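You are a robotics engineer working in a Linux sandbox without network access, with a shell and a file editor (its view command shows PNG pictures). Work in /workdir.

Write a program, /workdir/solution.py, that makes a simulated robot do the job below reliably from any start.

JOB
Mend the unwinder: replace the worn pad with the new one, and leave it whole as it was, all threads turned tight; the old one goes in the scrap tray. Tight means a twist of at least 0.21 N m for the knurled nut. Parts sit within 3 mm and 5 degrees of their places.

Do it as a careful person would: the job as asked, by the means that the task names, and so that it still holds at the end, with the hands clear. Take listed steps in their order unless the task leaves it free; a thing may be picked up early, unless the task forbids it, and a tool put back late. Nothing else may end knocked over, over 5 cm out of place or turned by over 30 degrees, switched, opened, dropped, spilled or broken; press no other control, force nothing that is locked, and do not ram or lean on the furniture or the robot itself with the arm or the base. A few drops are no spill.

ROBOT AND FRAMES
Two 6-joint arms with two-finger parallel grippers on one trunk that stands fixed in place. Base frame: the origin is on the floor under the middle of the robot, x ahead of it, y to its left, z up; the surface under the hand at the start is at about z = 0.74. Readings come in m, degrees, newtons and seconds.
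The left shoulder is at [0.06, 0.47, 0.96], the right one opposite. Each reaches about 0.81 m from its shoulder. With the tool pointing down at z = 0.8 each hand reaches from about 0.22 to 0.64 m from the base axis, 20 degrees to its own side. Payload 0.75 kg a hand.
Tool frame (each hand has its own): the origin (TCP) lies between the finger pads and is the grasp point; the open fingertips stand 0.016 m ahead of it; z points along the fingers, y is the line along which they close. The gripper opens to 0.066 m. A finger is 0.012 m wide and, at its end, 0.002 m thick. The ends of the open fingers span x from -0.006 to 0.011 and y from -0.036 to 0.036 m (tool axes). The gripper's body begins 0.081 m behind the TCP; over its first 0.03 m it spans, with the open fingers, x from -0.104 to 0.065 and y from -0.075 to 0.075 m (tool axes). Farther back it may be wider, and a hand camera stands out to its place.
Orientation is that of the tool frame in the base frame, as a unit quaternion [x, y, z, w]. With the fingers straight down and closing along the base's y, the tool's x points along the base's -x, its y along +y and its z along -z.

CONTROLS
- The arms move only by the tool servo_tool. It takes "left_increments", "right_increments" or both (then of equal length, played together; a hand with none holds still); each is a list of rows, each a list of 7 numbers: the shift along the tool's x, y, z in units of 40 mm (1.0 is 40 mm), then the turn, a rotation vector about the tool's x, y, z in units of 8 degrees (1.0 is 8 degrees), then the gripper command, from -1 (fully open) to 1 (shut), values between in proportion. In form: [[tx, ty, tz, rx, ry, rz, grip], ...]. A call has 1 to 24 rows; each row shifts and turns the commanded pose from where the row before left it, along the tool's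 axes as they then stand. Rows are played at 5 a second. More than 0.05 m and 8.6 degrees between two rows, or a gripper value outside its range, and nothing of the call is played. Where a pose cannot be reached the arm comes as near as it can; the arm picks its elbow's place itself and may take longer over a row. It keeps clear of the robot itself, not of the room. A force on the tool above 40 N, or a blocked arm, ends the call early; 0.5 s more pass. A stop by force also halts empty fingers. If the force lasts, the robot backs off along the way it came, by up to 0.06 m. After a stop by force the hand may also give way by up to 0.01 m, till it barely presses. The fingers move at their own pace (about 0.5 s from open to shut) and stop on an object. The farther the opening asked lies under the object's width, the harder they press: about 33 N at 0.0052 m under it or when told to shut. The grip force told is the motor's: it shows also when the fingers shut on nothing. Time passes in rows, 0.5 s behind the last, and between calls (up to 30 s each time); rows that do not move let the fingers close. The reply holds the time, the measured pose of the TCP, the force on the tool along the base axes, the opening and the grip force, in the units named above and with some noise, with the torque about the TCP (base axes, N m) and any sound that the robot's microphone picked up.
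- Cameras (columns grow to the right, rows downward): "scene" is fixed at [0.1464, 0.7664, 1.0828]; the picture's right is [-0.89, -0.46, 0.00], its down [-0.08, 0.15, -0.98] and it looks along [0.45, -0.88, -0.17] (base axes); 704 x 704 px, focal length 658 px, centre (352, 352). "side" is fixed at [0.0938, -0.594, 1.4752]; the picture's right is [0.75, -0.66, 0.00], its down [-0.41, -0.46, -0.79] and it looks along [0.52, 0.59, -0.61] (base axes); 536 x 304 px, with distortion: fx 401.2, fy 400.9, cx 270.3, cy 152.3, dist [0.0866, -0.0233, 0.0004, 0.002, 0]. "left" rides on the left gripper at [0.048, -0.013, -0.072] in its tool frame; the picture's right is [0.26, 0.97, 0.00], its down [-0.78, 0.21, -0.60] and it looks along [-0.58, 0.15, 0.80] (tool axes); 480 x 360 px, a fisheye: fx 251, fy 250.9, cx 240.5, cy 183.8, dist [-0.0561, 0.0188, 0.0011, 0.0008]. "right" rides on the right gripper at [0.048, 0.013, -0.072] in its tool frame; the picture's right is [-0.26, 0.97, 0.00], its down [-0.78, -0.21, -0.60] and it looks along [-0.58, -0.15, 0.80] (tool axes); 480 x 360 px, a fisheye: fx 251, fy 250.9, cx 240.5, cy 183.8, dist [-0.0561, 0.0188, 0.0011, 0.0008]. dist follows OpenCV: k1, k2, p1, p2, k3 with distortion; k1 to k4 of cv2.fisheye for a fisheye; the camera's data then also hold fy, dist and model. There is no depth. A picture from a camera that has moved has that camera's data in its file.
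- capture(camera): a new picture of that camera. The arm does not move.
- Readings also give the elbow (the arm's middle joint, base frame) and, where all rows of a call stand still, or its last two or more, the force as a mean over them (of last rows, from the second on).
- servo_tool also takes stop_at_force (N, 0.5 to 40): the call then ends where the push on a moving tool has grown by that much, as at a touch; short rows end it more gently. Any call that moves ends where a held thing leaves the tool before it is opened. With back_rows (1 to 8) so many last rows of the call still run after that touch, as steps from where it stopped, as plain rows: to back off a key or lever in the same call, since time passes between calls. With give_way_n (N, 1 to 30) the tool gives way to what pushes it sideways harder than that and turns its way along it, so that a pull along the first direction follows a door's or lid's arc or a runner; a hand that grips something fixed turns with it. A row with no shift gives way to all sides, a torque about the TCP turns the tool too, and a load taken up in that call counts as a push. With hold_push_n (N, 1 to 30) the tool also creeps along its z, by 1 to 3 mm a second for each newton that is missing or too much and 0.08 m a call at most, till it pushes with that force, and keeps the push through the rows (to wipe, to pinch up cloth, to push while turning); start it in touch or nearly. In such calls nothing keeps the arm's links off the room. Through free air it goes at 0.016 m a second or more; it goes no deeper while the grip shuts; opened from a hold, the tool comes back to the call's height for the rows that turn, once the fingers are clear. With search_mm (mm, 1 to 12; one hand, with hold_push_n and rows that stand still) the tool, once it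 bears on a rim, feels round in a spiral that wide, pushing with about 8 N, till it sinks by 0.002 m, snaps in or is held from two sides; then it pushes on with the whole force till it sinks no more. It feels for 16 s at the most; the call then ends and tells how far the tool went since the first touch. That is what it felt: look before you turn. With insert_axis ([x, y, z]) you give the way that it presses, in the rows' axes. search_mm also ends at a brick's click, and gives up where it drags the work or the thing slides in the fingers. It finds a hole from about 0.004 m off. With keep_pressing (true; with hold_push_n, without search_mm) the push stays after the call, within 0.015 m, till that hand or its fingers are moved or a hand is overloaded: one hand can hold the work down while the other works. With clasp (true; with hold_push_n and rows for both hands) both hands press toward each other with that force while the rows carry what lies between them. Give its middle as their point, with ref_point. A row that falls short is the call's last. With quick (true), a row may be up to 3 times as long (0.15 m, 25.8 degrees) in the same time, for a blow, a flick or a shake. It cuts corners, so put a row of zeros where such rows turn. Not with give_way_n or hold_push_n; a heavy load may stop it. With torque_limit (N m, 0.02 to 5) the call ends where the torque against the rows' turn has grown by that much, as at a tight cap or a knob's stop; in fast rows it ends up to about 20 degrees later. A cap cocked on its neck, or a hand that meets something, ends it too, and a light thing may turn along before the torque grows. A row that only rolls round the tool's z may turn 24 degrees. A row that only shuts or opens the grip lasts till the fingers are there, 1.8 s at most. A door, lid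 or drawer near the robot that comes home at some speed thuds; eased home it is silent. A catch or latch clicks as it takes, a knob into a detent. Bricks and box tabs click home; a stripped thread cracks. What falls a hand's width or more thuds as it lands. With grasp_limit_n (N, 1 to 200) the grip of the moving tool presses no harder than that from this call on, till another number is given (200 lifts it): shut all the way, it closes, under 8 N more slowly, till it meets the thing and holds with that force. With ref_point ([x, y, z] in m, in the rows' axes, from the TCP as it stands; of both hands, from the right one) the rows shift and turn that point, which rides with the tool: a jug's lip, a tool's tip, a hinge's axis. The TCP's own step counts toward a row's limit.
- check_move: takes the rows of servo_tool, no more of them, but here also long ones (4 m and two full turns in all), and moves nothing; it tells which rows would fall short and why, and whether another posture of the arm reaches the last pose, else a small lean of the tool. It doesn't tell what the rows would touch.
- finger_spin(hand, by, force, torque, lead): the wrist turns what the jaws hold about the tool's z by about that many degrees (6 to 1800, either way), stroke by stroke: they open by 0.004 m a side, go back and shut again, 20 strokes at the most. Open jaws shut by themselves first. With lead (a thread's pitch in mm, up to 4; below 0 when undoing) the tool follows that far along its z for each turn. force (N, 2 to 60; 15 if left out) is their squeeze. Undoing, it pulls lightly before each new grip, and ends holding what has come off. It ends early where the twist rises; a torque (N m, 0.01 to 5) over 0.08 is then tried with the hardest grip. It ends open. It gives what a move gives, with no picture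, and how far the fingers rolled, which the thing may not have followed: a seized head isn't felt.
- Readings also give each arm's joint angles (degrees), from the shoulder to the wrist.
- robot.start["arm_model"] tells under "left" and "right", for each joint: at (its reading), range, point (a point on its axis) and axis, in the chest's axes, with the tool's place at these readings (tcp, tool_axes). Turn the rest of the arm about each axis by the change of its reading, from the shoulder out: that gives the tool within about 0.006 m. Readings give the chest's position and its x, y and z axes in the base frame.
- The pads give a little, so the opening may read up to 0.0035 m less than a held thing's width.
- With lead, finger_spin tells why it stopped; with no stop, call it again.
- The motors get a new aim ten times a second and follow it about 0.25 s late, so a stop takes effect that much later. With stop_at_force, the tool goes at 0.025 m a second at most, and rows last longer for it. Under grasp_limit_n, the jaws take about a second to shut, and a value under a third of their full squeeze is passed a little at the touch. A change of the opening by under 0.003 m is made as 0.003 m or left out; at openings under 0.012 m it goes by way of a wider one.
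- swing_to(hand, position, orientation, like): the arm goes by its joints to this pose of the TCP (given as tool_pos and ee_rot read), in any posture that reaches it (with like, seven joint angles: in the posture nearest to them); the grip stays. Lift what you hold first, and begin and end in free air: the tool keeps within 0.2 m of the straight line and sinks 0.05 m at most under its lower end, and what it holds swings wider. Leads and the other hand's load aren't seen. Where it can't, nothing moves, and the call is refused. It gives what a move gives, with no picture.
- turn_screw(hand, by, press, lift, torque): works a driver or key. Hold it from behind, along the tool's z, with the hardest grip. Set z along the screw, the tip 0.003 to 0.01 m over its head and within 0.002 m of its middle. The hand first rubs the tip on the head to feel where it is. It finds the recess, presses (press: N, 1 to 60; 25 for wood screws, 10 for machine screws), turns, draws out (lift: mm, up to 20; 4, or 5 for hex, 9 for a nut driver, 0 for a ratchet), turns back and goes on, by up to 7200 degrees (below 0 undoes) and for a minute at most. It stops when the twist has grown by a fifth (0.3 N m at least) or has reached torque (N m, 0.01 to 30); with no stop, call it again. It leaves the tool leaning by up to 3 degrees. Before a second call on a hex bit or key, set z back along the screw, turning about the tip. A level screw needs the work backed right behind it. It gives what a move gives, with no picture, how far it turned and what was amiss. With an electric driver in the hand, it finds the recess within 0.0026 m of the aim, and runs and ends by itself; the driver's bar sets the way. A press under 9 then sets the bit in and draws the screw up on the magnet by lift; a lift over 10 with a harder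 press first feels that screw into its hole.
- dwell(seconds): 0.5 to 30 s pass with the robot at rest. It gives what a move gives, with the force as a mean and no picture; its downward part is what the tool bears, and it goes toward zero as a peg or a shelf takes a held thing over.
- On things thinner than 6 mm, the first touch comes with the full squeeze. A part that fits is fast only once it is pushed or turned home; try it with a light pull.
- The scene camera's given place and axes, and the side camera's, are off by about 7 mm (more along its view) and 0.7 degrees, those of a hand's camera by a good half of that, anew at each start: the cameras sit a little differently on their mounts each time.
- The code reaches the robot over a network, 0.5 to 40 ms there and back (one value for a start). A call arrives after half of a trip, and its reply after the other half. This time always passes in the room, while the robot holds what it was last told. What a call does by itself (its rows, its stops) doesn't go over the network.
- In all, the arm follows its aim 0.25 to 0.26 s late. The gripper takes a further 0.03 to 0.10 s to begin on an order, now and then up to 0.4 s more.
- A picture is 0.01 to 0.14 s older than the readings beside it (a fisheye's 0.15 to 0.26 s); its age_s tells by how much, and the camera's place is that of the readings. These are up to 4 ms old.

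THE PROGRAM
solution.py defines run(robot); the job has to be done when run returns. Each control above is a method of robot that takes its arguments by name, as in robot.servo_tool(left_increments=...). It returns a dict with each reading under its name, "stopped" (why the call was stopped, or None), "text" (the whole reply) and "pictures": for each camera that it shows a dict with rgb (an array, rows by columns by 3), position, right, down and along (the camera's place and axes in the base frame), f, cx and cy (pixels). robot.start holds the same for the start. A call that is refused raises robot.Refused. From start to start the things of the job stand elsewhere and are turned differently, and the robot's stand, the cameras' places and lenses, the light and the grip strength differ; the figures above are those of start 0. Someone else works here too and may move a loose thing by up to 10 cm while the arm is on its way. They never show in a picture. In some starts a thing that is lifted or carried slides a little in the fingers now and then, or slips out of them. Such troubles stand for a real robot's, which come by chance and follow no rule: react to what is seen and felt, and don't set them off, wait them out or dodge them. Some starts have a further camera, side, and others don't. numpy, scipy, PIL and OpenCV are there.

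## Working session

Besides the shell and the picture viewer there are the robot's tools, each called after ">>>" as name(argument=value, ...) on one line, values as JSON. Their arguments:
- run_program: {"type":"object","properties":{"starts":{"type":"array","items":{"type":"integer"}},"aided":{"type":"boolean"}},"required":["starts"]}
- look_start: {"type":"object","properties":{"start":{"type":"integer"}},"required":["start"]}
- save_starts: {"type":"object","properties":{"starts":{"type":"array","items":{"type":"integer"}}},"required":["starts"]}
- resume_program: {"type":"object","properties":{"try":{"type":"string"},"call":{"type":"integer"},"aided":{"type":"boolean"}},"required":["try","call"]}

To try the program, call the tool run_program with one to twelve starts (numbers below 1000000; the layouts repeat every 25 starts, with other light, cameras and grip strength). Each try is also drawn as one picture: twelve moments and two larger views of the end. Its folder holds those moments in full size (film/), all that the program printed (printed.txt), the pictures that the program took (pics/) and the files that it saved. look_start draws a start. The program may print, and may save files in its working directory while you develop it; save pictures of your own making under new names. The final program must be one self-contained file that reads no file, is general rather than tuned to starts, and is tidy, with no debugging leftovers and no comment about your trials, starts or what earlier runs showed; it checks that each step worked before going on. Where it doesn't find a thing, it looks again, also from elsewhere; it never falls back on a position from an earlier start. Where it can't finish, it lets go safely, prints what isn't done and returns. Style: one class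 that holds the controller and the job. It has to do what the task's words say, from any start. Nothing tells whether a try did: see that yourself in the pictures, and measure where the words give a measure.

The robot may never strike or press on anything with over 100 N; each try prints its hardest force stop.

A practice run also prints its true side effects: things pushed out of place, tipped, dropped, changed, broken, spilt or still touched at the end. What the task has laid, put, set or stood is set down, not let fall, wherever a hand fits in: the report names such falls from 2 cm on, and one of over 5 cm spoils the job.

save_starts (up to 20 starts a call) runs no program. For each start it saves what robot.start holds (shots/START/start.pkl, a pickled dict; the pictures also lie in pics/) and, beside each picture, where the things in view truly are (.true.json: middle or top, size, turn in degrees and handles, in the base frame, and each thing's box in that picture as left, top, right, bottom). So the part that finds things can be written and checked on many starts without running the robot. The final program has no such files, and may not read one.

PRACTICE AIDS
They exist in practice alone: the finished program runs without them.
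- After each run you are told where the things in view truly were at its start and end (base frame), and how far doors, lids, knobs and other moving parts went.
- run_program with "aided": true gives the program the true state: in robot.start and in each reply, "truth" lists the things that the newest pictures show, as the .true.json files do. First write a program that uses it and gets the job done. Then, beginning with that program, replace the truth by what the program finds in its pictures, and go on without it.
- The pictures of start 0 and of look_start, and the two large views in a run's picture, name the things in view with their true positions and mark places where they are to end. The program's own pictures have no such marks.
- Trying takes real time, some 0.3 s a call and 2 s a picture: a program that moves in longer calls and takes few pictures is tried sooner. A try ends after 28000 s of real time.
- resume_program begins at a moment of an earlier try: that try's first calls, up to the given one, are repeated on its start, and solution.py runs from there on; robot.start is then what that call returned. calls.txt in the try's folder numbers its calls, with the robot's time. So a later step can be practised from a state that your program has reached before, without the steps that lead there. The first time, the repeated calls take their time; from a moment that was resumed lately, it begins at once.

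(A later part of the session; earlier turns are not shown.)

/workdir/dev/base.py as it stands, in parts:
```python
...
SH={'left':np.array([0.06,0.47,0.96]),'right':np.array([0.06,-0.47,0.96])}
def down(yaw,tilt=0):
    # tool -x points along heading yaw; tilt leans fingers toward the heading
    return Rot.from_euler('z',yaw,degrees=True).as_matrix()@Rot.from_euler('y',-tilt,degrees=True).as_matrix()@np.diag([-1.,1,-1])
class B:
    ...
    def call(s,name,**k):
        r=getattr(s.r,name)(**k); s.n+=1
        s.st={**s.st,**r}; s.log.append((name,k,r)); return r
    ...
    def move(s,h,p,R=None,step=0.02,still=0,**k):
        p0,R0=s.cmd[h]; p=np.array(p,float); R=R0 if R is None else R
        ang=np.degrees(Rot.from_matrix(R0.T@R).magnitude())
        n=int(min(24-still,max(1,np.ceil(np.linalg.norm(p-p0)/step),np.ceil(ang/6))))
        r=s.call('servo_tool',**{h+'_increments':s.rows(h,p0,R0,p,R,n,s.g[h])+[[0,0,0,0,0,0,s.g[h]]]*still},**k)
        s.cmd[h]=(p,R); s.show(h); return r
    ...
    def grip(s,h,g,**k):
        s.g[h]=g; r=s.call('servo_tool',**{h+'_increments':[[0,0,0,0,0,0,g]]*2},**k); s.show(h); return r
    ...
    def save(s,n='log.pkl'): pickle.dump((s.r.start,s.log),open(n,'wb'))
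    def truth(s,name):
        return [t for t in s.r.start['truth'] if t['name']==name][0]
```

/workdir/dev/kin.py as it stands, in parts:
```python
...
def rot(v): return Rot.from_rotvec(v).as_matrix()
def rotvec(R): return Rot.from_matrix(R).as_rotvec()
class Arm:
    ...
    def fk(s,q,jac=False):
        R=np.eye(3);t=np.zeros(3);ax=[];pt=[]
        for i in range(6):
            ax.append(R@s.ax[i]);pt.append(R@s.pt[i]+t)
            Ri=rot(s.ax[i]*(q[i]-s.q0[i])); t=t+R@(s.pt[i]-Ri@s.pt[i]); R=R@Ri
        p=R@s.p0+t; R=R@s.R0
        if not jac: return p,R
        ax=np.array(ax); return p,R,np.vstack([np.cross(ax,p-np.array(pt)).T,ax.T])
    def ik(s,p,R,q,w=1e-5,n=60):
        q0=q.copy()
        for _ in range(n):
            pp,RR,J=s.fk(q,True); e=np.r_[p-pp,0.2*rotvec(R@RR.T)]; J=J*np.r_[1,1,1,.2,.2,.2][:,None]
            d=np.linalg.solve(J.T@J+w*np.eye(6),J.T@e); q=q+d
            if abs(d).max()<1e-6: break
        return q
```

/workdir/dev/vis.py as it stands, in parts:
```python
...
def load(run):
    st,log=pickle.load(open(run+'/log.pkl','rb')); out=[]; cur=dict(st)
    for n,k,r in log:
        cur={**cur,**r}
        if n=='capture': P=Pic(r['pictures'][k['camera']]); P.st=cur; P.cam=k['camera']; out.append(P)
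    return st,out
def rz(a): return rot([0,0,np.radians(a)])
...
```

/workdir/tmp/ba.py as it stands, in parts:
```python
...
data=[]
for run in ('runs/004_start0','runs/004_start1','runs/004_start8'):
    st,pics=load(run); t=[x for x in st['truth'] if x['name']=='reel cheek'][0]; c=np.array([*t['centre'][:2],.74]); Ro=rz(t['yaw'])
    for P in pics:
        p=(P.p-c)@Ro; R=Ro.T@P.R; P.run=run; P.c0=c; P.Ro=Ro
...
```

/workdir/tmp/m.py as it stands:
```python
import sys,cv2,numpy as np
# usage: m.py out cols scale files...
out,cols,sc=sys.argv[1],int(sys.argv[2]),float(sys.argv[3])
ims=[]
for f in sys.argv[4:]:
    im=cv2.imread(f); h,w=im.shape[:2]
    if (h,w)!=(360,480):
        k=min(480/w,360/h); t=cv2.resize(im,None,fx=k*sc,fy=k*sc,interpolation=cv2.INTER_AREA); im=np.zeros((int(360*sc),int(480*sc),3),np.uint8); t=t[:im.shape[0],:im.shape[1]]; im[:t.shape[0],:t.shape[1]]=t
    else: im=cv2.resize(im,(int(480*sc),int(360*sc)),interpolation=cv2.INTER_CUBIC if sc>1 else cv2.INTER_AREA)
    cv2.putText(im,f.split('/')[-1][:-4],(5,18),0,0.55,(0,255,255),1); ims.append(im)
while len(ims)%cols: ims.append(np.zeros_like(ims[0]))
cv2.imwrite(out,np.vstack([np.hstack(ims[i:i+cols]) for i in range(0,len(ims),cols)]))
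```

View /workdir/tmp/a.png

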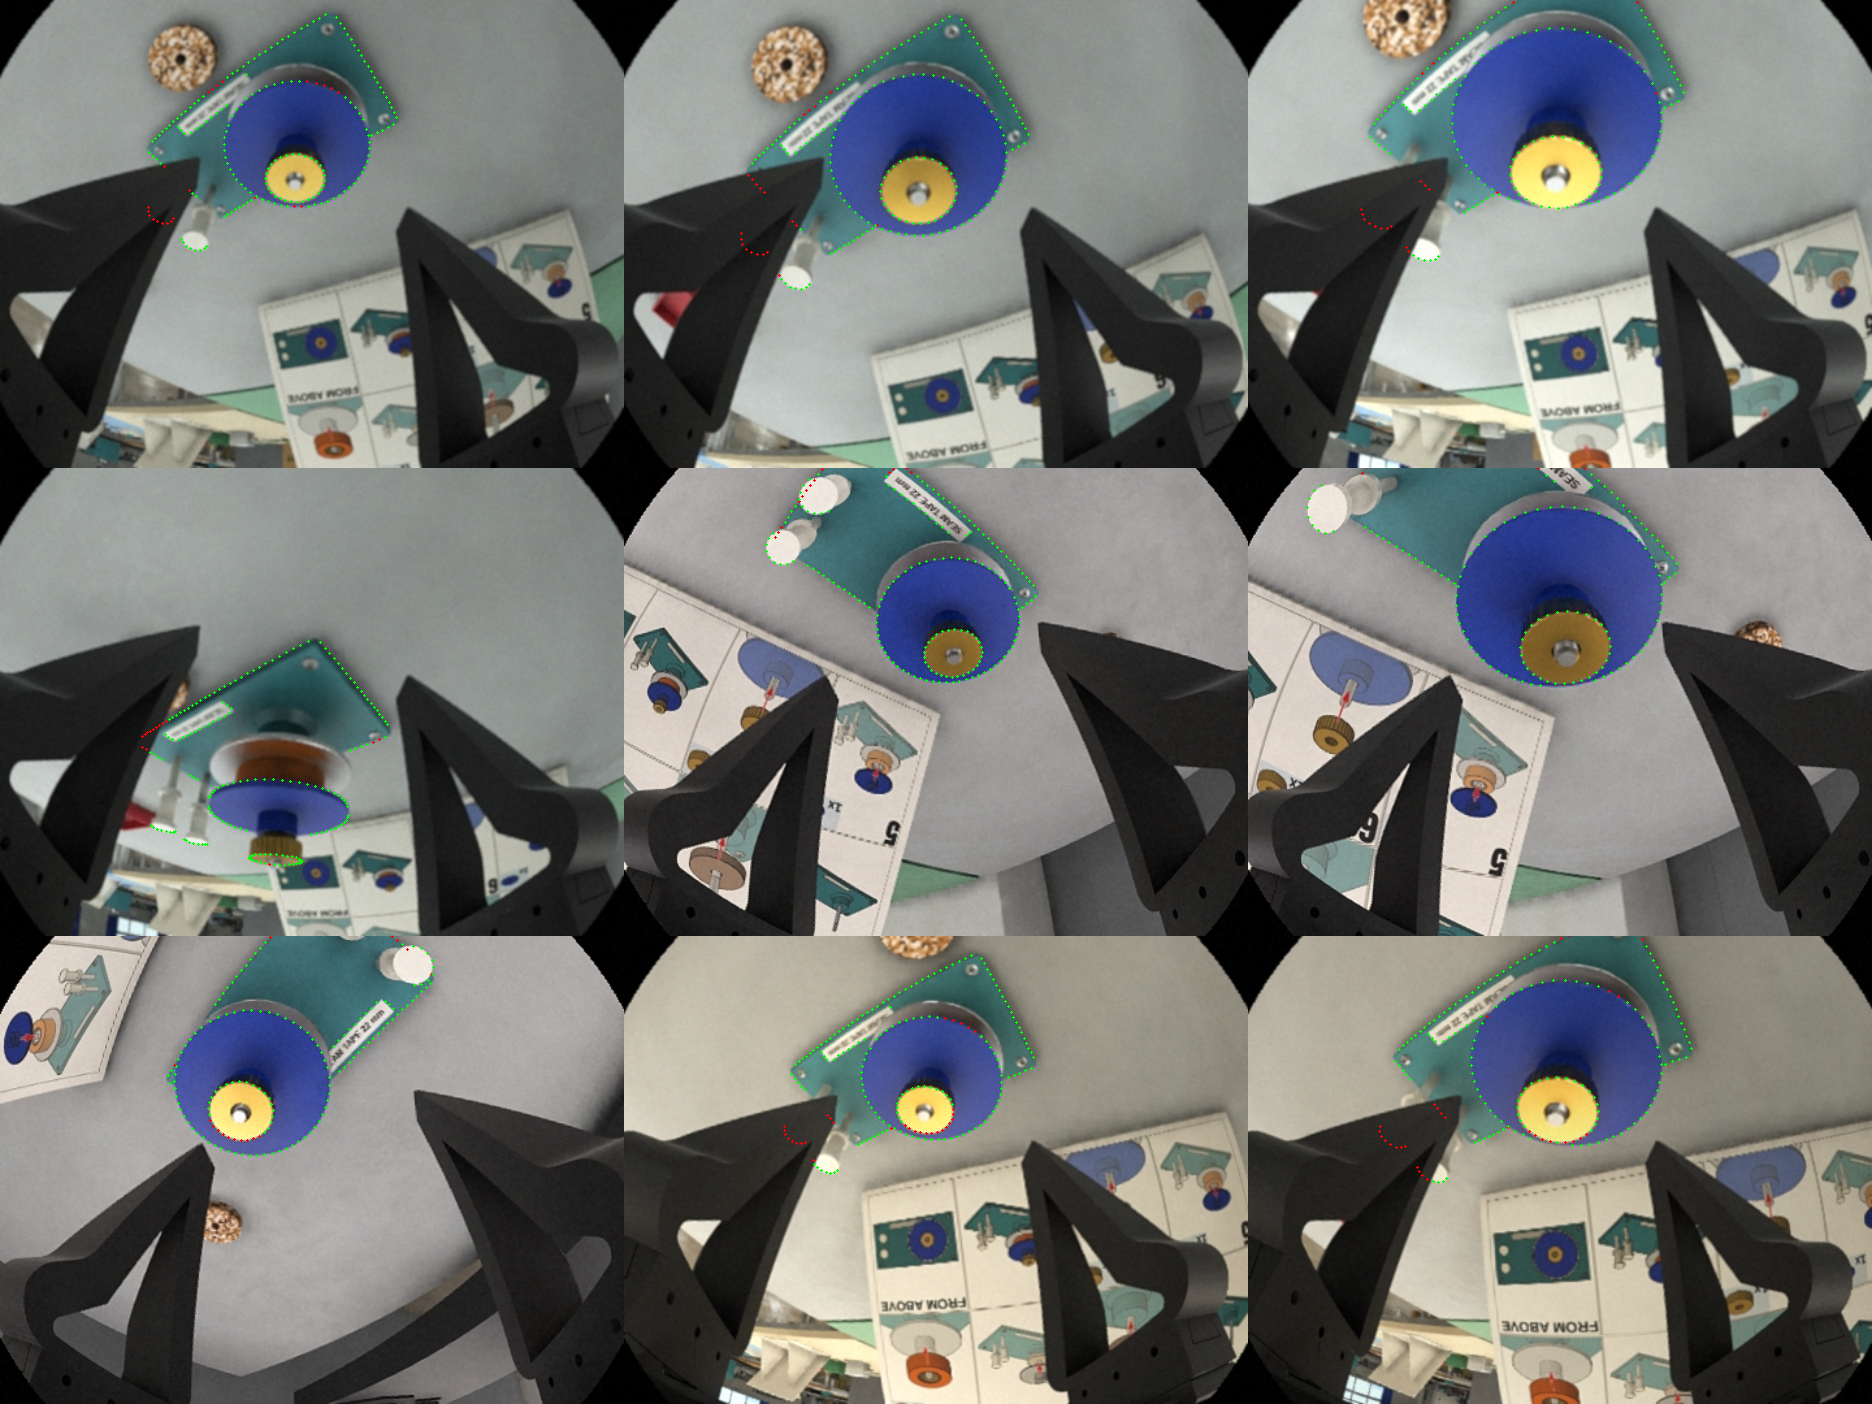

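```bash
cd /workdir; cat > tmp/an5.py <<'E'
import sys; sys.path.insert(0,'dev')
from vis import *
g,D=pickle.load(open('tmp/ba.pkl','rb'))
for run in ('runs/004_start0','runs/004_start1'):
  print(run)
  for i,d in enumerate([d for d in D if d['run']==run]):
    h=d['cam']; st=d['st']; p=np.array(st[h+'_tool_pos']); R=Rot.from_quat(st[h+'_ee_rot']).as_matrix()
    dR=d['tR']@d['R'].T; tp=d['tp']+dR@(p-d['p']); sh=np.array([.06,.47 if h=='left' else -.47]); U=rz(np.degrees(np.arctan2(*(p[:2]-sh)[::-1])))
    print('%2d'%i,np.array(st[h+'_joint angles'])[[0,1,3,4,5,6]],'tcp',np.round((tp-p)@U*1e3,1),'rot',np.round(np.degrees(rotvec(dR))@U,2),d['n'],round(d['e'],2))
E
python3 tmp/an5.py
```

```text
runs/004_start0
 0 [ 49.7   4.2  73.9  -0.1 102.7  49.5] tcp [-5.7 -0.4  1.5] rot [ 3.72 -0.44 -1.2 ] 134 0.13
 1 [38.9 28.2 70.3 -0.1 81.8  0.1] tcp [-2.3  3.   3.7] rot [ 3.43 -0.16 -1.94] 164 0.16
 2 [38.9 38.2 61.5  0.1 70.9 -0.1] tcp [-2.3  2.3  1.3] rot [ 3.7   0.31 -2.39] 174 0.17
 3 [39.  38.3 61.3  0.1 70.6 -0.1] tcp [0.3 1.2 0.3] rot [ 3.7  -0.11 -2.56] 182 0.17
 4 [38.6 38.4 61.3  0.1 70.6  0. ] tcp [0.3 3.5 0.6] rot [ 3.71 -0.07 -2.25] 175 0.18
 5 [38.6 40.  61.2  0.2 70.4  0.1] tcp [0.7 2.1 0.4] rot [ 3.65 -0.13 -2.53] 168 0.15
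 6 [38.7 38.2 61.4  0.  70.2  0.1] tcp [0.4 2.4 1.1] rot [ 3.73 -0.1  -2.37] 173 0.15
 7 [38.7 38.5 61.7  0.1 70.3  0. ] tcp [0.1 2.1 0.3] rot [ 3.71 -0.02 -2.46] 176 0.18
 8 [38.7 38.5 60.6  0.2 70.7  0. ] tcp [1.1 2.  0.5] rot [ 3.76 -0.24 -2.35] 177 0.17
 9 [38.7 38.5 61.   0.2 70.3  0.1] tcp [0.1 1.9 0.2] rot [ 3.66 -0.15 -2.48] 175 0.19
10 [38.7 38.5 61.  -0.1 70.5 -0.1] tcp [-0.4  3.   0.4] rot [ 3.93  0.18 -2.46] 175 0.17
11 [38.7 38.5 61.1  0.1 70.4 -0.1] tcp [-1.4  2.5 -0.1] rot [ 3.72  0.42 -2.43] 179 0.19
12 [38.7 38.5 61.1  0.2 70.1 -0.1] tcp [0.3 2.  0.4] rot [ 3.72 -0.07 -2.43] 173 0.16
13 [38.7 38.6 61.   0.2 70.5  0.1] tcp [0.2 2.3 0.5] rot [ 3.71 -0.02 -2.06] 178 0.18
14 [38.7 38.6 61.   0.1 70.5 -0.3] tcp [0.6 2.4 0.3] rot [ 3.7  -0.07 -2.39] 177 0.2
15 [38.7 42.  56.   0.1 81.8 -0.3] tcp [2.7 3.4 0.7] rot [ 3.62 -1.01 -2.51] 157 0.14
16 [38.7 56.4 32.8  0.1 90.7 -0.2] tcp [-1.9  2.9  1.1] rot [ 3.66  0.07 -1.82] 173 0.22
17 [38.7 45.1 58.3  0.1 63.4 -0.3] tcp [0.6 1.4 0.8] rot [ 3.77  0.66 -2.59] 149 0.25
18 [38.7 36.2 78.3  0.  37.2  0.1] tcp [ 0.2 -1.8 -0.6] rot [ 3.71  0.66 -3.26] 119 0.23
19 [38.9 48.  45.1 -0.1 86.8 44.7] tcp [-1.4  1.4  0.3] rot [ 3.76 -0.48 -2.45] 180 0.19
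20 [38.9 48.5 44.   0.2 87.5 89.6] tcp [-2.4 -1.6  0.5] rot [ 3.51 -0.16 -2.64] 138 0.13
21 [ 38.9  48.5  44.    0.2  87.5 -44.9] tcp [3.5 2.5 0.3] rot [ 3.67  0.03 -1.82] 185 0.19
22 [ 38.9  48.5  44.    0.2  87.5 -89.9] tcp [5.5 0.1 0.4] rot [ 3.62  0.08 -1.3 ] 168 0.19
23 [ 30.4  32.3  78.2   5.5  62.4 -31. ] tcp [1.4 2.9 0.2] rot [ 3.44 -0.16 -3.92] 137 0.17
24 [47.2 30.4 79.3 -5.1 61.7 30.4] tcp [-1.9  3.7 -0.4] rot [ 3.29  0.05 -3.38] 172 0.16
25 [ 38.9  26.7 101.4  -0.3  37.9   0.4] tcp [-0.  -0.3  0.7] rot [ 3.14  0.21 -3.85] 172 0.18
26 [ 39.   25.4 117.9   3.2   1.9  -2.8] tcp [-2.2 -4.5 -1.3] rot [ 2.73  0.09 -4.37] 162 0.23
27 [38.6 25.1 76.2  0.2 88.3 -0.2] tcp [ 0.4  5.2 -2.6] rot [ 3.39 -1.19 -2.68] 186 0.17
28 [38.6 27.7 61.8  0.2 90.6 -0.1] tcp [-2.9  3.9 -1.3] rot [ 3.51 -0.02 -2.06] 177 0.15
29 [38.6 27.8 61.6  0.2 90.7 -0.1] tcp [-0.8  4.2  0.6] rot [ 3.43 -0.31 -2.02] 160 0.15
30 [38.6 27.8 61.6  0.2 90.7 -0.1] tcp [-1.   3.7  0.6] rot [ 3.48 -0.37 -1.84] 149 0.15
31 [38.6 27.8 61.6  0.2 90.7 -0.1] tcp [-0.9  3.6  0.5] rot [ 3.52 -0.36 -1.85] 140 0.15
32 [38.6 27.8 61.6  0.2 90.7 -0.1] tcp [-1.6  3.5 -0.6] rot [ 3.56 -0.56 -1.88] 116 0.19
runs/004_start1
 0 [39.2  1.1 85.3  0.  94.4 38.9] tcp [-24.7  46.1 -39.7] rot [ 3.43 -2.37 19.45] 59 0.62
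 1 [42.7 28.7 69.7 -0.1 82.1  0.2] tcp [-7.6 -1.2  4.3] rot [ 1.15  0.69 -0.85] 194 0.13
 2 [42.7 38.8 60.6 -0.1 71.3  0.2] tcp [-6.7 -1.9  1.7] rot [0.86 1.28 0.32] 170 0.12
 3 [42.9 39.  60.3  0.  71.2  0. ] tcp [-2.1  0.3 -1.4] rot [0.98 0.75 0.5 ] 165 0.13
 4 [42.7 39.  60.3  0.  70.9  0.1] tcp [-2.2 -3.6 -1.2] rot [0.95 0.73 0.14] 162 0.11
 5 [42.7 40.6 60.1  0.  71.1 -0.1] tcp [-2.3 -1.8 -1.2] rot [1.   0.78 0.3 ] 164 0.15
 6 [42.7 38.8 60.2 -0.2 70.9 -0.1] tcp [-1.8 -1.3  0.5] rot [1.09 0.44 0.35] 159 0.1
 7 [42.7 39.2 60.1 -0.1 71.2  0. ] tcp [-2.8 -1.7 -1.3] rot [0.96 0.84 0.33] 164 0.12
 8 [42.7 39.2 59.8 -0.2 70.8  0.2] tcp [-1.9 -1.7 -0.9] rot [0.93 0.68 0.32] 158 0.12
 9 [42.7 39.2 60.2  0.2 71.1 -0.1] tcp [-2.1 -1.4 -1.1] rot [1.06 0.81 0.3 ] 164 0.14
10 [42.7 39.2 60.2 -0.3 71.  -0.1] tcp [-2.1 -2.5 -1.1] rot [0.64 0.74 0.37] 162 0.12
11 [42.7 39.2 60.1  0.  71.5  0. ] tcp [-2.7 -1.4 -1.2] rot [0.93 0.83 0.36] 165 0.12
12 [42.7 39.2 60.1  0.  70.7  0.1] tcp [-1.8 -1.7 -1.1] rot [0.9  0.63 0.34] 159 0.12
13 [42.7 39.2 60.2  0.  71.1  0.3] tcp [-2.1 -1.6 -1.3] rot [0.94 0.75 0.16] 164 0.13
14 [42.8 39.2 60.2 -0.2 71.  -0.2] tcp [-2.2 -1.8 -1.4] rot [0.92 0.78 0.28] 161 0.12
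15 [42.8 43.  54.5 -0.2 82.6  0.1] tcp [-1.7 -1.3 -0.3] rot [1.17 0.27 0.31] 187 0.14
16 [42.7 58.6 28.8 -0.1 93.  -0.1] tcp [-7.4 -1.6  2.4] rot [0.99 0.78 0.28] 162 0.12
17 [42.8 45.6 57.4 -0.2 63.7  0.1] tcp [-2.9 -1.9 -1. ] rot [0.92 3.09 0.25] 131 0.16
18 [42.8 36.6 77.8 -0.3 37.4  0.5] tcp [ 0.2 -2.5 -2.5] rot [0.58 2.39 0.34] 98 0.18
19 [ 42.7  49.   43.3   0.1  87.7 -44.6] tcp [-2.1 -2.9 -2. ] rot [ 1.8  -0.19 -0.93] 139 0.15
20 [ 42.7  49.2  42.9   0.   88.  -89.7] tcp [-3.7 -2.9 -0.7] rot [ 1.05  1.3  -1.66] 137 0.17
21 [42.7 49.5 42.4  0.  88.3 44.8] tcp [-2.1 -1.5 -0.3] rot [0.81 0.49 2.23] 179 0.13
22 [42.7 49.5 42.4  0.  88.4 89.8] tcp [-1.4 -2.2 -0.4] rot [0.49 0.65 2.72] 181 0.13
23 [51.2 32.5 77.7 -5.4 62.5 30.9] tcp [-1.4 -4.4 -0.8] rot [ 1.4   0.98 -1.56] 168 0.15
24 [ 34.3  30.8  78.7   5.2  61.9 -30.2] tcp [-3.7  7.6 -4.4] rot [ 0.74  1.21 -0.97] 158 0.19
25 [ 42.9  27.1 100.6  -0.1  38.3  -0.1] tcp [-0.4 -5.7  0.6] rot [1.28 1.13 0.6 ] 167 0.24
26 [ 42.7  25.7 117.5  -4.8   2.3   4.5] tcp [-1.2 -1.1 -3.6] rot [ 0.13  2.4  -0.23] 166 0.17
27 [42.8 25.6 75.2  0.  88.8  0. ] tcp [-1.9 -0.1 -8.3] rot [ 1.27 -1.41  0.2 ] 191 0.13
28 [42.8 28.4 60.8 -0.2 91.   0. ] tcp [-9.3 -1.1 -4.9] rot [1.18 1.61 0.46] 200 0.12
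29 [42.8 28.5 60.6 -0.2 91.   0. ] tcp [-3.6 -1.6 -0.4] rot [1.21 0.69 0.54] 192 0.1
30 [42.8 28.5 60.6 -0.2 91.   0. ] tcp [-3.6 -1.3 -0.4] rot [1.16 0.7  0.49] 176 0.11
31 [42.8 28.5 60.6 -0.2 91.   0. ] tcp [-3.8 -1.4 -0.4] rot [1.16 0.67 0.54] 169 0.12
32 [42.8 28.5 60.6 -0.2 91.   0. ] tcp [-3.7 -1.3 -1. ] rot [1.13 0.67 0.58] 135 0.13
```

```bash
cd /workdir; cat > dev/e3.py <<'E'
def run(robot):
    b=B(robot)
    c=np.array(b.truth('reel cheek')['centre'])*[1,1,0]
    h='left' if np.linalg.norm(c-SH['left'])<np.linalg.norm(c-SH['right']) else 'right'; o='right' if h=='left' else 'left'
    A=Arm(robot.start,h)
    def cap(): b.call('dwell',seconds=0.5); b.cap(h)
    try:
        yaw=np.degrees(np.arctan2(*(c-SH[h])[1::-1]))
        u=np.array([np.cos(np.radians(yaw)),np.sin(np.radians(yaw)),0]); v=np.cross([0,0,1],u)
        sg=1 if o=='left' else -1
        b.move(o,[0.28,sg*0.35,1.0],down(-sg*25))
        b.move(h,c-0.1*u+[0,0,0.95],down(yaw))
        b.move(h,c-0.03*u+[0,0,0.90],down(yaw,10)); cap()
        q0=A.ik(*b.cmd[h],np.radians(np.array(b.st[h+'_joint angles'])[A.J]))
        for j,amp in enumerate([1,2.5,2,2,2]):
            for a in (1,-1):
                q=q0.copy(); q[j]+=np.radians(a*amp); b.move(h,*A.fk(q)); b.move(h,*A.fk(q0)); 
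                if j==0: b.cap(h)
                cap()
                if j==0: b.call('dwell',seconds=5); b.cap(h)
        for du,dv,z,dy,t in [(-.02,0,.89,0,0),(-.02,0,.89,50,0),(-.02,0,.89,100,0),(-.02,0,.89,-50,0),(-.02,0,.89,-100,0),(-.02,0,.89,0,0),(-.02,0,.88,0,15),(-.02,0,.88,0,30),(-.08,.06,.89,-20,10),(-.08,-.06,.89,20,10),(-.12,0,.83,0,15),(-.15,0,.95,0,-10),(-.1,0,1.0,0,0)]:
            b.move(h,c+du*u+dv*v+[0,0,z],down(yaw+dy,t)); cap()
        b.move(h,c-0.28*u+[0,0,0.82],down(yaw,0)); cap()
        for g in (-.6,-.2,.2,.6): b.grip(h,g); cap()
    finally: b.save()
E
cat dev/kin.py dev/base.py dev/e3.py > solution.py
```

```text
(no output)
```

>>> run_program(starts=[0,1,3,11], aided=true)

```text
start 0: the program ran to its end; ended at 102 s after 105 calls; force stops 0; side effects: none; picture: runs/005_start0/film.png
truly, at the start (base frame, m): new pad middle [0.441, 0.047, 0.745], turned -116.0 degrees; reel plate middle [0.522, 0.099, 0.794], turned -84.0 degrees; bonding tape reel middle [0.522, 0.099, 0.797], turned -84.0 degrees; reel cheek middle [0.522, 0.099, 0.816], turned -84.0 degrees; knurled nut middle [0.522, 0.099, 0.832], turned -84.0 degrees; scrap tray top [0.578, -0.247, 0.743], turned -84.0 degrees
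truly, at the end (base frame, m): new pad middle [0.441, 0.047, 0.745], turned -116.0 degrees; reel plate middle [0.522, 0.099, 0.794], turned -84.0 degrees; bonding tape reel middle [0.522, 0.099, 0.797], turned -84.0 degrees; reel cheek middle [0.522, 0.099, 0.816], turned -84.0 degrees; knurled nut middle [0.522, 0.099, 0.832], turned -84.0 degrees; worn pad middle [0.522, 0.099, 0.777], turned -84.0 degrees; scrap tray top [0.578, -0.247, 0.743], turned -84.0 degrees; scrap tray middle [0.578, -0.247, 0.751], turned -84.0 degrees

start 1: the program ran to its end; ended at 99 s after 105 calls; force stops 0; side effects: none; picture: runs/005_start1/film.png
truly, at the start (base frame, m): new pad middle [0.478, 0.11, 0.745], turned -148.0 degrees; reel plate middle [0.497, -0.066, 0.794], turned -105.0 degrees; bonding tape reel middle [0.497, -0.066, 0.797], turned -105.0 degrees; reel cheek middle [0.497, -0.066, 0.816], turned -105.0 degrees; knurled nut middle [0.497, -0.066, 0.832], turned -105.0 degrees; scrap tray top [0.427, -0.409, 0.743], turned -105.0 degrees; scrap tray middle [0.427, -0.409, 0.751], turned -105.0 degrees; leaflet middle [0.689, -0.22, 0.873], turned -97.0 degrees
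truly, at the end (base frame, m): new pad middle [0.478, 0.11, 0.745], turned -148.0 degrees; reel plate middle [0.497, -0.066, 0.794], turned -105.0 degrees; bonding tape reel middle [0.497, -0.066, 0.797], turned -105.0 degrees; reel cheek middle [0.497, -0.066, 0.816], turned -105.0 degrees; knurled nut middle [0.497, -0.066, 0.832], turned -105.0 degrees; worn pad middle [0.497, -0.066, 0.777], turned -105.0 degrees; scrap tray top [0.427, -0.409, 0.743], turned -105.0 degrees; scrap tray middle [0.427, -0.409, 0.751], turned -105.0 degrees; leaflet middle [0.689, -0.22, 0.873], turned -97.0 degrees

start 3: the program ran to its end; ended at 100 s after 105 calls; force stops 0; side effects: none; picture: runs/005_start3/film.png
truly, at the start (base frame, m): new pad middle [0.396, 0.279, 0.745], turned 96.0 degrees; reel plate middle [0.542, 0.14, 0.794], turned -78.0 degrees; bonding tape reel middle [0.542, 0.14, 0.797], turned -78.0 degrees; reel cheek middle [0.542, 0.14, 0.816], turned -78.0 degrees; knurled nut middle [0.542, 0.14, 0.832], turned -78.0 degrees; scrap tray top [0.637, -0.197, 0.743], turned -78.0 degrees
truly, at the end (base frame, m): new pad middle [0.396, 0.279, 0.745], turned 96.0 degrees; reel plate middle [0.542, 0.14, 0.794], turned -78.0 degrees; bonding tape reel middle [0.542, 0.14, 0.797], turned -78.0 degrees; reel cheek middle [0.542, 0.14, 0.816], turned -78.0 degrees; knurled nut middle [0.542, 0.14, 0.832], turned -78.0 degrees; scrap tray top [0.637, -0.197, 0.743], turned -78.0 degrees

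start 11: the program ran to its end; ended at 98 s after 105 calls; force stops 0; side effects: none; picture: runs/005_start11/film.png
truly, at the start (base frame, m): new pad middle [0.402, 0.332, 0.745], turned -151.0 degrees; reel plate middle [0.471, 0.084, 0.794], turned -79.0 degrees; bonding tape reel middle [0.471, 0.084, 0.797], turned -79.0 degrees; reel cheek middle [0.471, 0.084, 0.816], turned -79.0 degrees; knurled nut middle [0.471, 0.084, 0.832], turned -79.0 degrees; worn pad middle [0.471, 0.084, 0.777], turned -79.0 degrees; scrap tray top [0.555, -0.256, 0.743], turned -79.0 degrees; scrap tray middle [0.555, -0.256, 0.751], turned -79.0 degrees
truly, at the end (base frame, m): new pad middle [0.402, 0.332, 0.745], turned -151.0 degrees; reel plate middle [0.471, 0.084, 0.794], turned -79.0 degrees; bonding tape reel middle [0.471, 0.084, 0.797], turned -79.0 degrees; reel cheek middle [0.471, 0.084, 0.816], turned -79.0 degrees; knurled nut middle [0.471, 0.084, 0.832], turned -79.0 degrees; worn pad middle [0.471, 0.084, 0.777], turned -79.0 degrees; scrap tray top [0.555, -0.256, 0.743], turned -79.0 degrees; scrap tray middle [0.555, -0.256, 0.751], turned -79.0 degrees
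```

```bash
cd /workdir; sed -i "s#('runs/004_start0','runs/004_start1','runs/004_start8')#('runs/005_start0','runs/005_start1','runs/005_start3','runs/005_start11')#; s/^    for P in pics:/    for P in pics[:-5]:/" tmp/ba.py; sed -i "s/^G0=.*/G0=dict(x0=-.0603,x1=.1255,y1=.0502,h=.0075,lx0=.0149,lx1=.0863,ly0=-.0484,ly1=-.0338,rx=.1042,ry=.0171,rz=.0742,rr=.0102,cr=.042,cz=.072,nr=.0149)/" dev/vis.py; python3 tmp/ba.py; sed -i "s#('runs/004_start0','runs/004_start1')#('runs/005_start0','runs/005_start11')#" tmp/an5.py; python3 tmp/an5.py
```

```text
{'x0': -60.36, 'x1': 125.41, 'y1': 50.19, 'h': 7.45, 'lx0': 14.9, 'lx1': 86.39, 'ly0': -48.59, 'ly1': -33.78, 'rx': 103.97, 'ry': 17.09, 'rz': 74.71, 'rr': 10.13, 'cr': 42.0, 'cz': 72.11, 'nr': 14.91} 0.1516942304232685
runs/005_start0
 0 [38.9 38.5 62.9  0.1 68.8  0. ] tcp [0.  2.1 0.2] rot [ 3.71 -0.11 -2.53] 166 0.16
 1 [38.9 38.8 62.5  0.1 69.   0. ] tcp [ 0.3 -1.9  0.1] rot [ 3.74 -0.09 -2.82] 170 0.18
 2 [38.9 38.8 62.5  0.1 69.   0. ] tcp [0.2 2.3 0. ] rot [ 3.7  -0.06 -2.47] 169 0.17
 3 [38.9 38.8 62.5  0.1 69.   0. ] tcp [ 0.2  2.3 -0.1] rot [ 3.72 -0.06 -2.51] 169 0.17
 4 [38.8 38.8 62.3  0.1 69.1  0.1] tcp [-0.1  6.3  0.4] rot [ 3.73 -0.1  -2.01] 168 0.18
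 5 [38.8 38.8 62.3  0.1 69.1  0.1] tcp [0.1 2.  0.3] rot [ 3.71 -0.09 -2.47] 173 0.18
 6 [38.8 38.8 62.3  0.1 69.1  0.1] tcp [0.  2.  0.4] rot [ 3.7  -0.08 -2.45] 172 0.18
 7 [38.8 40.3 62.4  0.1 68.7  0. ] tcp [0.2 2.2 0.3] rot [ 3.69 -0.08 -2.51] 167 0.18
 8 [38.8 38.7 62.5  0.2 68.8 -0.1] tcp [0.4 2.  0.5] rot [ 3.74 -0.07 -2.44] 168 0.16
 9 [38.8 38.7 63.3  0.2 68.6 -0.2] tcp [0.2 2.1 0.2] rot [ 3.73 -0.11 -2.53] 171 0.17
10 [38.8 38.7 62.4  0.1 68.5 -0.2] tcp [0.3 2.  0.2] rot [ 3.73 -0.14 -2.47] 170 0.19
11 [38.8 38.8 62.5  0.3 69.  -0.2] tcp [0.2 2.1 0. ] rot [ 3.69 -0.11 -2.48] 170 0.17
12 [38.8 38.8 62.6  0.  68.7  0. ] tcp [0.2 2.3 0.1] rot [ 3.71 -0.09 -2.42] 170 0.19
13 [38.8 38.8 62.8  0.2 68.8 -0.1] tcp [0.1 2.2 0.4] rot [ 3.76 -0.09 -2.5 ] 167 0.2
14 [38.8 38.8 62.8  0.1 68.5 -0.1] tcp [0.3 2.1 0.2] rot [ 3.74 -0.12 -2.5 ] 171 0.17
15 [38.8 51.8 39.9  0.2 88.2 -0.1] tcp [0.6 2.8 0.3] rot [ 3.71  0.   -1.93] 173 0.16
16 [38.8 52.1 39.2  0.3 88.6 49.8] tcp [-2.   0.9  0.6] rot [ 3.51 -0.02 -2.06] 181 0.25
17 [38.8 52.1 39.2  0.2 88.7 99.9] tcp [-2.2 -2.1  0.2] rot [ 3.51 -0.23 -2.15] 129 0.15
18 [ 38.8  52.1  39.2   0.2  88.7 -49.7] tcp [4.1 2.3 0.2] rot [ 3.63  0.03 -1.94] 182 0.21
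19 [ 38.8  52.4  38.7   0.2  89.1 -99.6] tcp [ 5.7 -1.  -0.3] rot [ 3.69  0.19 -2.03] 165 0.2
20 [38.8 52.4 38.7  0.2 89.1 -0.3] tcp [0.8 2.7 0.5] rot [ 3.66 -0.03 -1.9 ] 171 0.2
21 [38.8 40.2 67.3  0.2 59.1 -0.3] tcp [-0.1  1.4 -0.3] rot [ 3.72 -0.14 -2.8 ] 157 0.22
22 [38.8 32.3 85.2  0.6 34.  -0.5] tcp [-0.  -2.  -0.6] rot [ 3.79 -0.21 -3.38] 139 0.14
23 [ 30.3  31.2  79.6   5.8  61.5 -30.8] tcp [ 0.1  4.1 -0.7] rot [ 3.27 -0.25 -3.26] 135 0.22
24 [47.4 30.3 79.5 -5.4 61.7 30.5] tcp [-1.4  0.6  0.9] rot [ 3.56 -0.13 -2.91] 171 0.16
25 [ 38.8  26.6 101.6   0.   37.9   0. ] tcp [-1.6  1.1 -0.8] rot [ 2.98 -0.24 -4.  ] 171 0.16
26 [38.8 25.2 76.   0.  88.6 -0.1] tcp [-0.8  4.8  0.3] rot [ 3.37 -0.21 -2.53] 187 0.16
27 [38.7 27.5 62.2  0.1 90.4 -0.1] tcp [-1.   3.8  1.3] rot [ 3.6  -0.29 -2.08] 177 0.14
runs/005_start11
 0 [43.2 32.  74.5 -0.2 63.8  0.1] tcp [-0.1 -0.1 10.2] rot [-1.31  0.53  0.72] 180 0.15
 1 [43.4 32.3 74.1 -0.3 63.9  0.2] tcp [-0.1 -4.9 10.2] rot [-1.38  0.53  0.19] 179 0.14
 2 [43.4 32.3 74.1 -0.3 63.9  0.2] tcp [-0.4  0.2 10.1] rot [-1.25  0.36  0.7 ] 180 0.14
 3 [43.4 32.3 74.1 -0.3 63.9  0.2] tcp [-0.4  0.2 10.1] rot [-1.23  0.39  0.71] 179 0.13
 4 [43.2 32.3 74.1 -0.1 63.7  0. ] tcp [-0.3  5.7 10.3] rot [-1.24  0.42  1.33] 180 0.14
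 5 [43.2 32.3 74.1 -0.1 63.7  0. ] tcp [-0.3  0.1 10.3] rot [-1.27  0.42  0.73] 178 0.13
 6 [43.2 32.3 74.1 -0.1 63.7  0. ] tcp [-0.3  0.1 10.3] rot [-1.26  0.4   0.73] 177 0.14
 7 [43.2 34.1 74.1 -0.1 63.8  0.1] tcp [-0.   0.1 10.2] rot [-1.31  0.46  0.69] 161 0.11
 8 [43.2 32.2 74.  -0.2 63.9  0.1] tcp [-0.1  0.3 10.4] rot [-1.35  0.53  0.81] 179 0.16
 9 [43.2 32.5 74.2 -0.1 63.9  0.1] tcp [-0.1 -0.1 10.2] rot [-1.28  0.42  0.76] 175 0.13
10 [43.2 32.5 73.7 -0.1 63.6  0.1] tcp [0.  0.3 9.9] rot [-1.3   0.5   0.65] 182 0.15
11 [43.2 32.5 73.7  0.1 63.7  0.1] tcp [-0.5  0.2 10.2] rot [-1.33  0.49  0.7 ] 179 0.14
12 [43.2 32.5 73.7 -0.2 63.7 -0.1] tcp [-0.2 -0.  10. ] rot [-1.35  0.45  0.69] 182 0.12
13 [43.2 32.5 73.7 -0.1 63.9 -0.1] tcp [ 0.   0.2 10.2] rot [-1.32  0.51  0.69] 180 0.1
14 [43.2 32.5 73.7 -0.1 63.7 -0.1] tcp [-0.3  0.3 10.2] rot [-1.32  0.42  0.69] 180 0.15
15 [43.2 42.8 56.5 -0.2 80.8 -0.2] tcp [ 1.5 -0.2 10. ] rot [-1.51  0.56  0.39] 164 0.16
16 [43.2 43.  56.3 -0.2 81.  49.7] tcp [ 0.8  2.1 10.3] rot [-1.39  0.84  0.45] 174 0.16
17 [43.2 43.  56.3 -0.1 80.9 99.8] tcp [-1.   4.1  9.9] rot [-1.91  1.01  0.37] 126 0.11
18 [ 43.2  43.2  55.9  -0.1  81.3 -49.7] tcp [-0.3 -1.9 10.3] rot [-1.78  0.37  0.38] 182 0.14
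19 [ 43.2  43.2  55.9  -0.1  81.1 -99.8] tcp [-3.  -1.9 10. ] rot [-2.11  0.5   0.28] 167 0.19
20 [43.2 43.2 56.1 -0.2 80.9 -0.4] tcp [ 1.4 -0.2  9.9] rot [-1.45  0.53  0.36] 165 0.15
21 [43.2 34.1 77.9 -0.2 54.3 -0.1] tcp [-0.4  0.8  9.7] rot [-1.28  0.42  0.91] 156 0.17
22 [43.2 27.3 93.7 -0.1 30.5  0.1] tcp [-2.8  2.5  9.1] rot [-0.93  0.35  1.28] 135 0.17
23 [ 34.   26.   88.5   6.   57.9 -31.8] tcp [-1.3  0.5 10.6] rot [-1.74  0.18  0.59] 127 0.12
24 [52.3 25.2 88.6 -5.6 58.  31.3] tcp [-0.9 -0.4 10. ] rot [-1.32  0.62  1.  ] 167 0.13
25 [ 43.4  22.4 108.7  -0.4  34.8   0.8] tcp [-2.4  0.7  8.9] rot [-1.04  0.29  1.34] 164 0.16
26 [43.3 19.8 85.3  0.  85.  -0.2] tcp [ 0.8 -2.3 10.2] rot [-1.6   0.39  0.54] 188 0.13
27 [43.3 21.1 72.2 -0.1 86.9 -0.2] tcp [-0.5 -1.3 10.9] rot [-1.55  0.35  0.16] 193 0.13
```

```bash
cd /workdir; cat > tmp/an6.py <<'E'
import sys; sys.path.insert(0,'dev')
from vis import *
from scipy.optimize import least_squares
g,D=pickle.load(open('tmp/ba.pkl','rb')); M={}
for run in sorted({d['run'] for d in D}):
    DD=[d for i,d in enumerate([d for d in D if d['run']==run]) if i in(0,7) or i>=15]; h=DD[0]['cam']; A=Arm(DD[0]['st'],h)
    for d in DD:
        st=d['st']; p=np.array(st[h+'_tool_pos']); R=Rot.from_quat(st[h+'_ee_rot']).as_matrix()
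        d['q']=np.radians(np.array(st[h+'_joint angles'])[A.J]); d['J']=A.fk(d['q'],True)[2]; d['pt']=p; d['Rt']=R
    def pred(x,d):
        dq=np.radians(x[:6]).copy(); J=d['J']; dq[1:5]+=np.radians(x[12:16])*(J[2,1:5])/0.5*-1
        p1,R1=A.fk(d['q']+dq); p0,R0=A.fk(d['q']); dR=R1@R0.T
        pt=d['pt']+p1-p0+x[16:19]*1e-3; Rt=dR@d['Rt']
        mp=(d['p']-d['pt'])@d['Rt']+x[6:9]*1e-3; mR=rot(np.radians(x[9:12]))@d['Rt'].T@d['R']
        cp,cR=pt+Rt@mp,Rt@mR; Y=rz(x[19]); c=np.array([.5,.1,0])
        return c+Y@(cp-c),Y@cR,mp,mR
    def res(x,raw=False):
        o=[]
        for d in DD:
            cp,cR,_,_=pred(x,d); e=np.r_[(cp-d['tp'])@d['Ro'],rotvec(cR@d['tR'].T)@d['Ro']]
            if raw: o.append(np.r_[(e[:3]+np.cross(e[3:],(d['pt']-d['p'])@d['Ro']))*1e3,np.degrees(e[3:])]); continue
            C=np.linalg.inv(d['H'])*0.6**2+np.diag([1e-4**2]*3+[1e-3**2]*3); o.append(np.linalg.solve(np.linalg.cholesky(C),e))
        return np.array(o) if raw else np.r_[np.concatenate(o),x/sig]
    for name,sig in(('offs',np.array([4]*6+[4]*3+[.5]*3+[1e-3]*4+[.3,.3,.01,.3])),('flex',np.array([4]*6+[4]*3+[.5]*3+[2]*4+[.3,.3,.01,.3])),('base',np.array([4]*6+[4]*3+[.5]*3+[1e-3]*4+[10,10,10,.3]))):
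        r=least_squares(res,np.zeros(20),loss='soft_l1'); x=r.x
        print(run,name,'cost %.0f'%r.cost,'dq',x[:6].round(2),'mount',x[6:9].round(1),x[9:12].round(2),'flex',x[12:16].round(2),'base',x[16:].round(1),'rms',np.sqrt((res(x,True)**2).mean(0)).round(2))
        if name=='flex': M[run]=(h,)+pred(x,DD[0])[2:]
pickle.dump(M,open('tmp/mount.pkl','wb'))
E
python3 tmp/an6.py;  python3 tmp/m.py tmp/a.png 2 1.7 $(ls runs/005_start3/pics/*_left.png | tail -5 | sed -n '1p;5p') $(ls runs/005_start1/pics/*_right.png | tail -5 | sed -n '1p;5p')
```

```text
runs/005_start0 offs cost 71 dq [ 1.29 -0.23  0.52 -3.45 -0.42 -1.  ] mount [ 1.   3.5 -0.2] [-0.11  0.01 -0.03] flex [-0. -0.  0. -0.] base [ 1.3 -0.7  0.   0.4] rms [0.63 0.57 0.47 0.1  0.17 0.11]
runs/005_start0 flex cost 66 dq [ 1.31 -0.54  1.18 -3.42 -0.39 -0.98] mount [1.1 3.5 0.2] [-0.13 -0.04 -0.03] flex [ 0.21 -0.98  4.77  1.08] base [ 1.7 -0.8 -0.   0.4] rms [0.5  0.47 0.46 0.12 0.19 0.1 ]
runs/005_start0 base cost 64 dq [ 0.89 -0.33  0.65 -3.47 -0.39 -1.02] mount [ 1.1  3.6 -0.1] [-0.09 -0.04 -0.02] flex [ 0. -0.  0. -0.] base [-1.  -4.4 -0.2  0. ] rms [0.62 0.57 0.48 0.09 0.16 0.12]
runs/005_start1 offs cost 48 dq [-0.5  -0.21 -0.03  0.62  1.22 -0.8 ] mount [0.8 0.4 3.2] [-0.46 -0.28  0.02] flex [-0. -0.  0. -0.] base [0.4 1.3 0.  0.1] rms [0.33 0.37 0.31 0.14 0.17 0.16]
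runs/005_start1 flex cost 44 dq [-0.52 -0.14  0.26  0.61  1.25 -0.83] mount [0.9 0.4 3.1] [-0.47 -0.32  0.02] flex [-0.04 -0.5   3.41  0.47] base [0.4 1.5 0.  0.1] rms [0.37 0.34 0.32 0.12 0.16 0.17]
runs/005_start1 base cost 43 dq [-0.42 -0.24  0.09  0.61  1.17 -0.84] mount [0.9 0.4 3.8] [-0.47 -0.31  0.01] flex [-0. -0.  0. -0.] base [1.7 0.8 0.9 0. ] rms [0.33 0.34 0.31 0.14 0.17 0.16]
runs/005_start11 offs cost 59 dq [-0.7  -0.2   0.05  1.81  0.82 -0.7 ] mount [-2.6 -1.2 -8.2] [-0.27 -0.17  0.07] flex [-0. -0.  0. -0.] base [ 0.8 -0.5  0.   0.2] rms [0.71 0.58 0.4  0.09 0.12 0.08]
runs/005_start11 flex cost 49 dq [-0.67 -0.51  0.93  1.82  0.73 -0.74] mount [-2.4 -1.3 -8.7] [-0.28 -0.23  0.04] flex [ 0.25 -1.14  4.55  0.2 ] base [ 1.5 -0.6 -0.   0.2] rms [0.54 0.42 0.38 0.09 0.13 0.07]
runs/005_start11 base cost 51 dq [-0.84 -0.36  0.54  1.81  0.55 -0.72] mount [-2.4 -1.3 -6.4] [-0.28 -0.24  0.04] flex [ 0. -0.  0. -0.] base [ 0.8 -2.3  2.7  0. ] rms [0.61 0.56 0.49 0.08 0.13 0.08]
runs/005_start3 offs cost 52 dq [ 0.37 -0.14 -0.   -1.06  0.46  1.68] mount [-6.1 -3.3  2.4] [-0.29 -0.39  0.03] flex [-0. -0.  0. -0.] base [ 0.5 -0.2  0.  -0.5] rms [0.53 0.58 0.35 0.11 0.07 0.1 ]
runs/005_start3 flex cost 38 dq [ 0.41 -0.59  1.   -1.05  0.46  1.68] mount [-5.9 -3.3  2.4] [-0.29 -0.47  0.03] flex [ 0.33 -1.38  7.45  0.9 ] base [ 1.3 -0.3 -0.  -0.5] rms [0.34 0.34 0.33 0.1  0.09 0.09]
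runs/005_start3 base cost 45 dq [ 0.84 -0.16  0.34 -1.06  0.22  1.67] mount [-5.9 -3.3  4.1] [-0.3  -0.46  0.03] flex [-0. -0.  0. -0.] base [ 4.1  3.   3.2 -0.1] rms [0.47 0.5  0.39 0.09 0.09 0.1 ]
```

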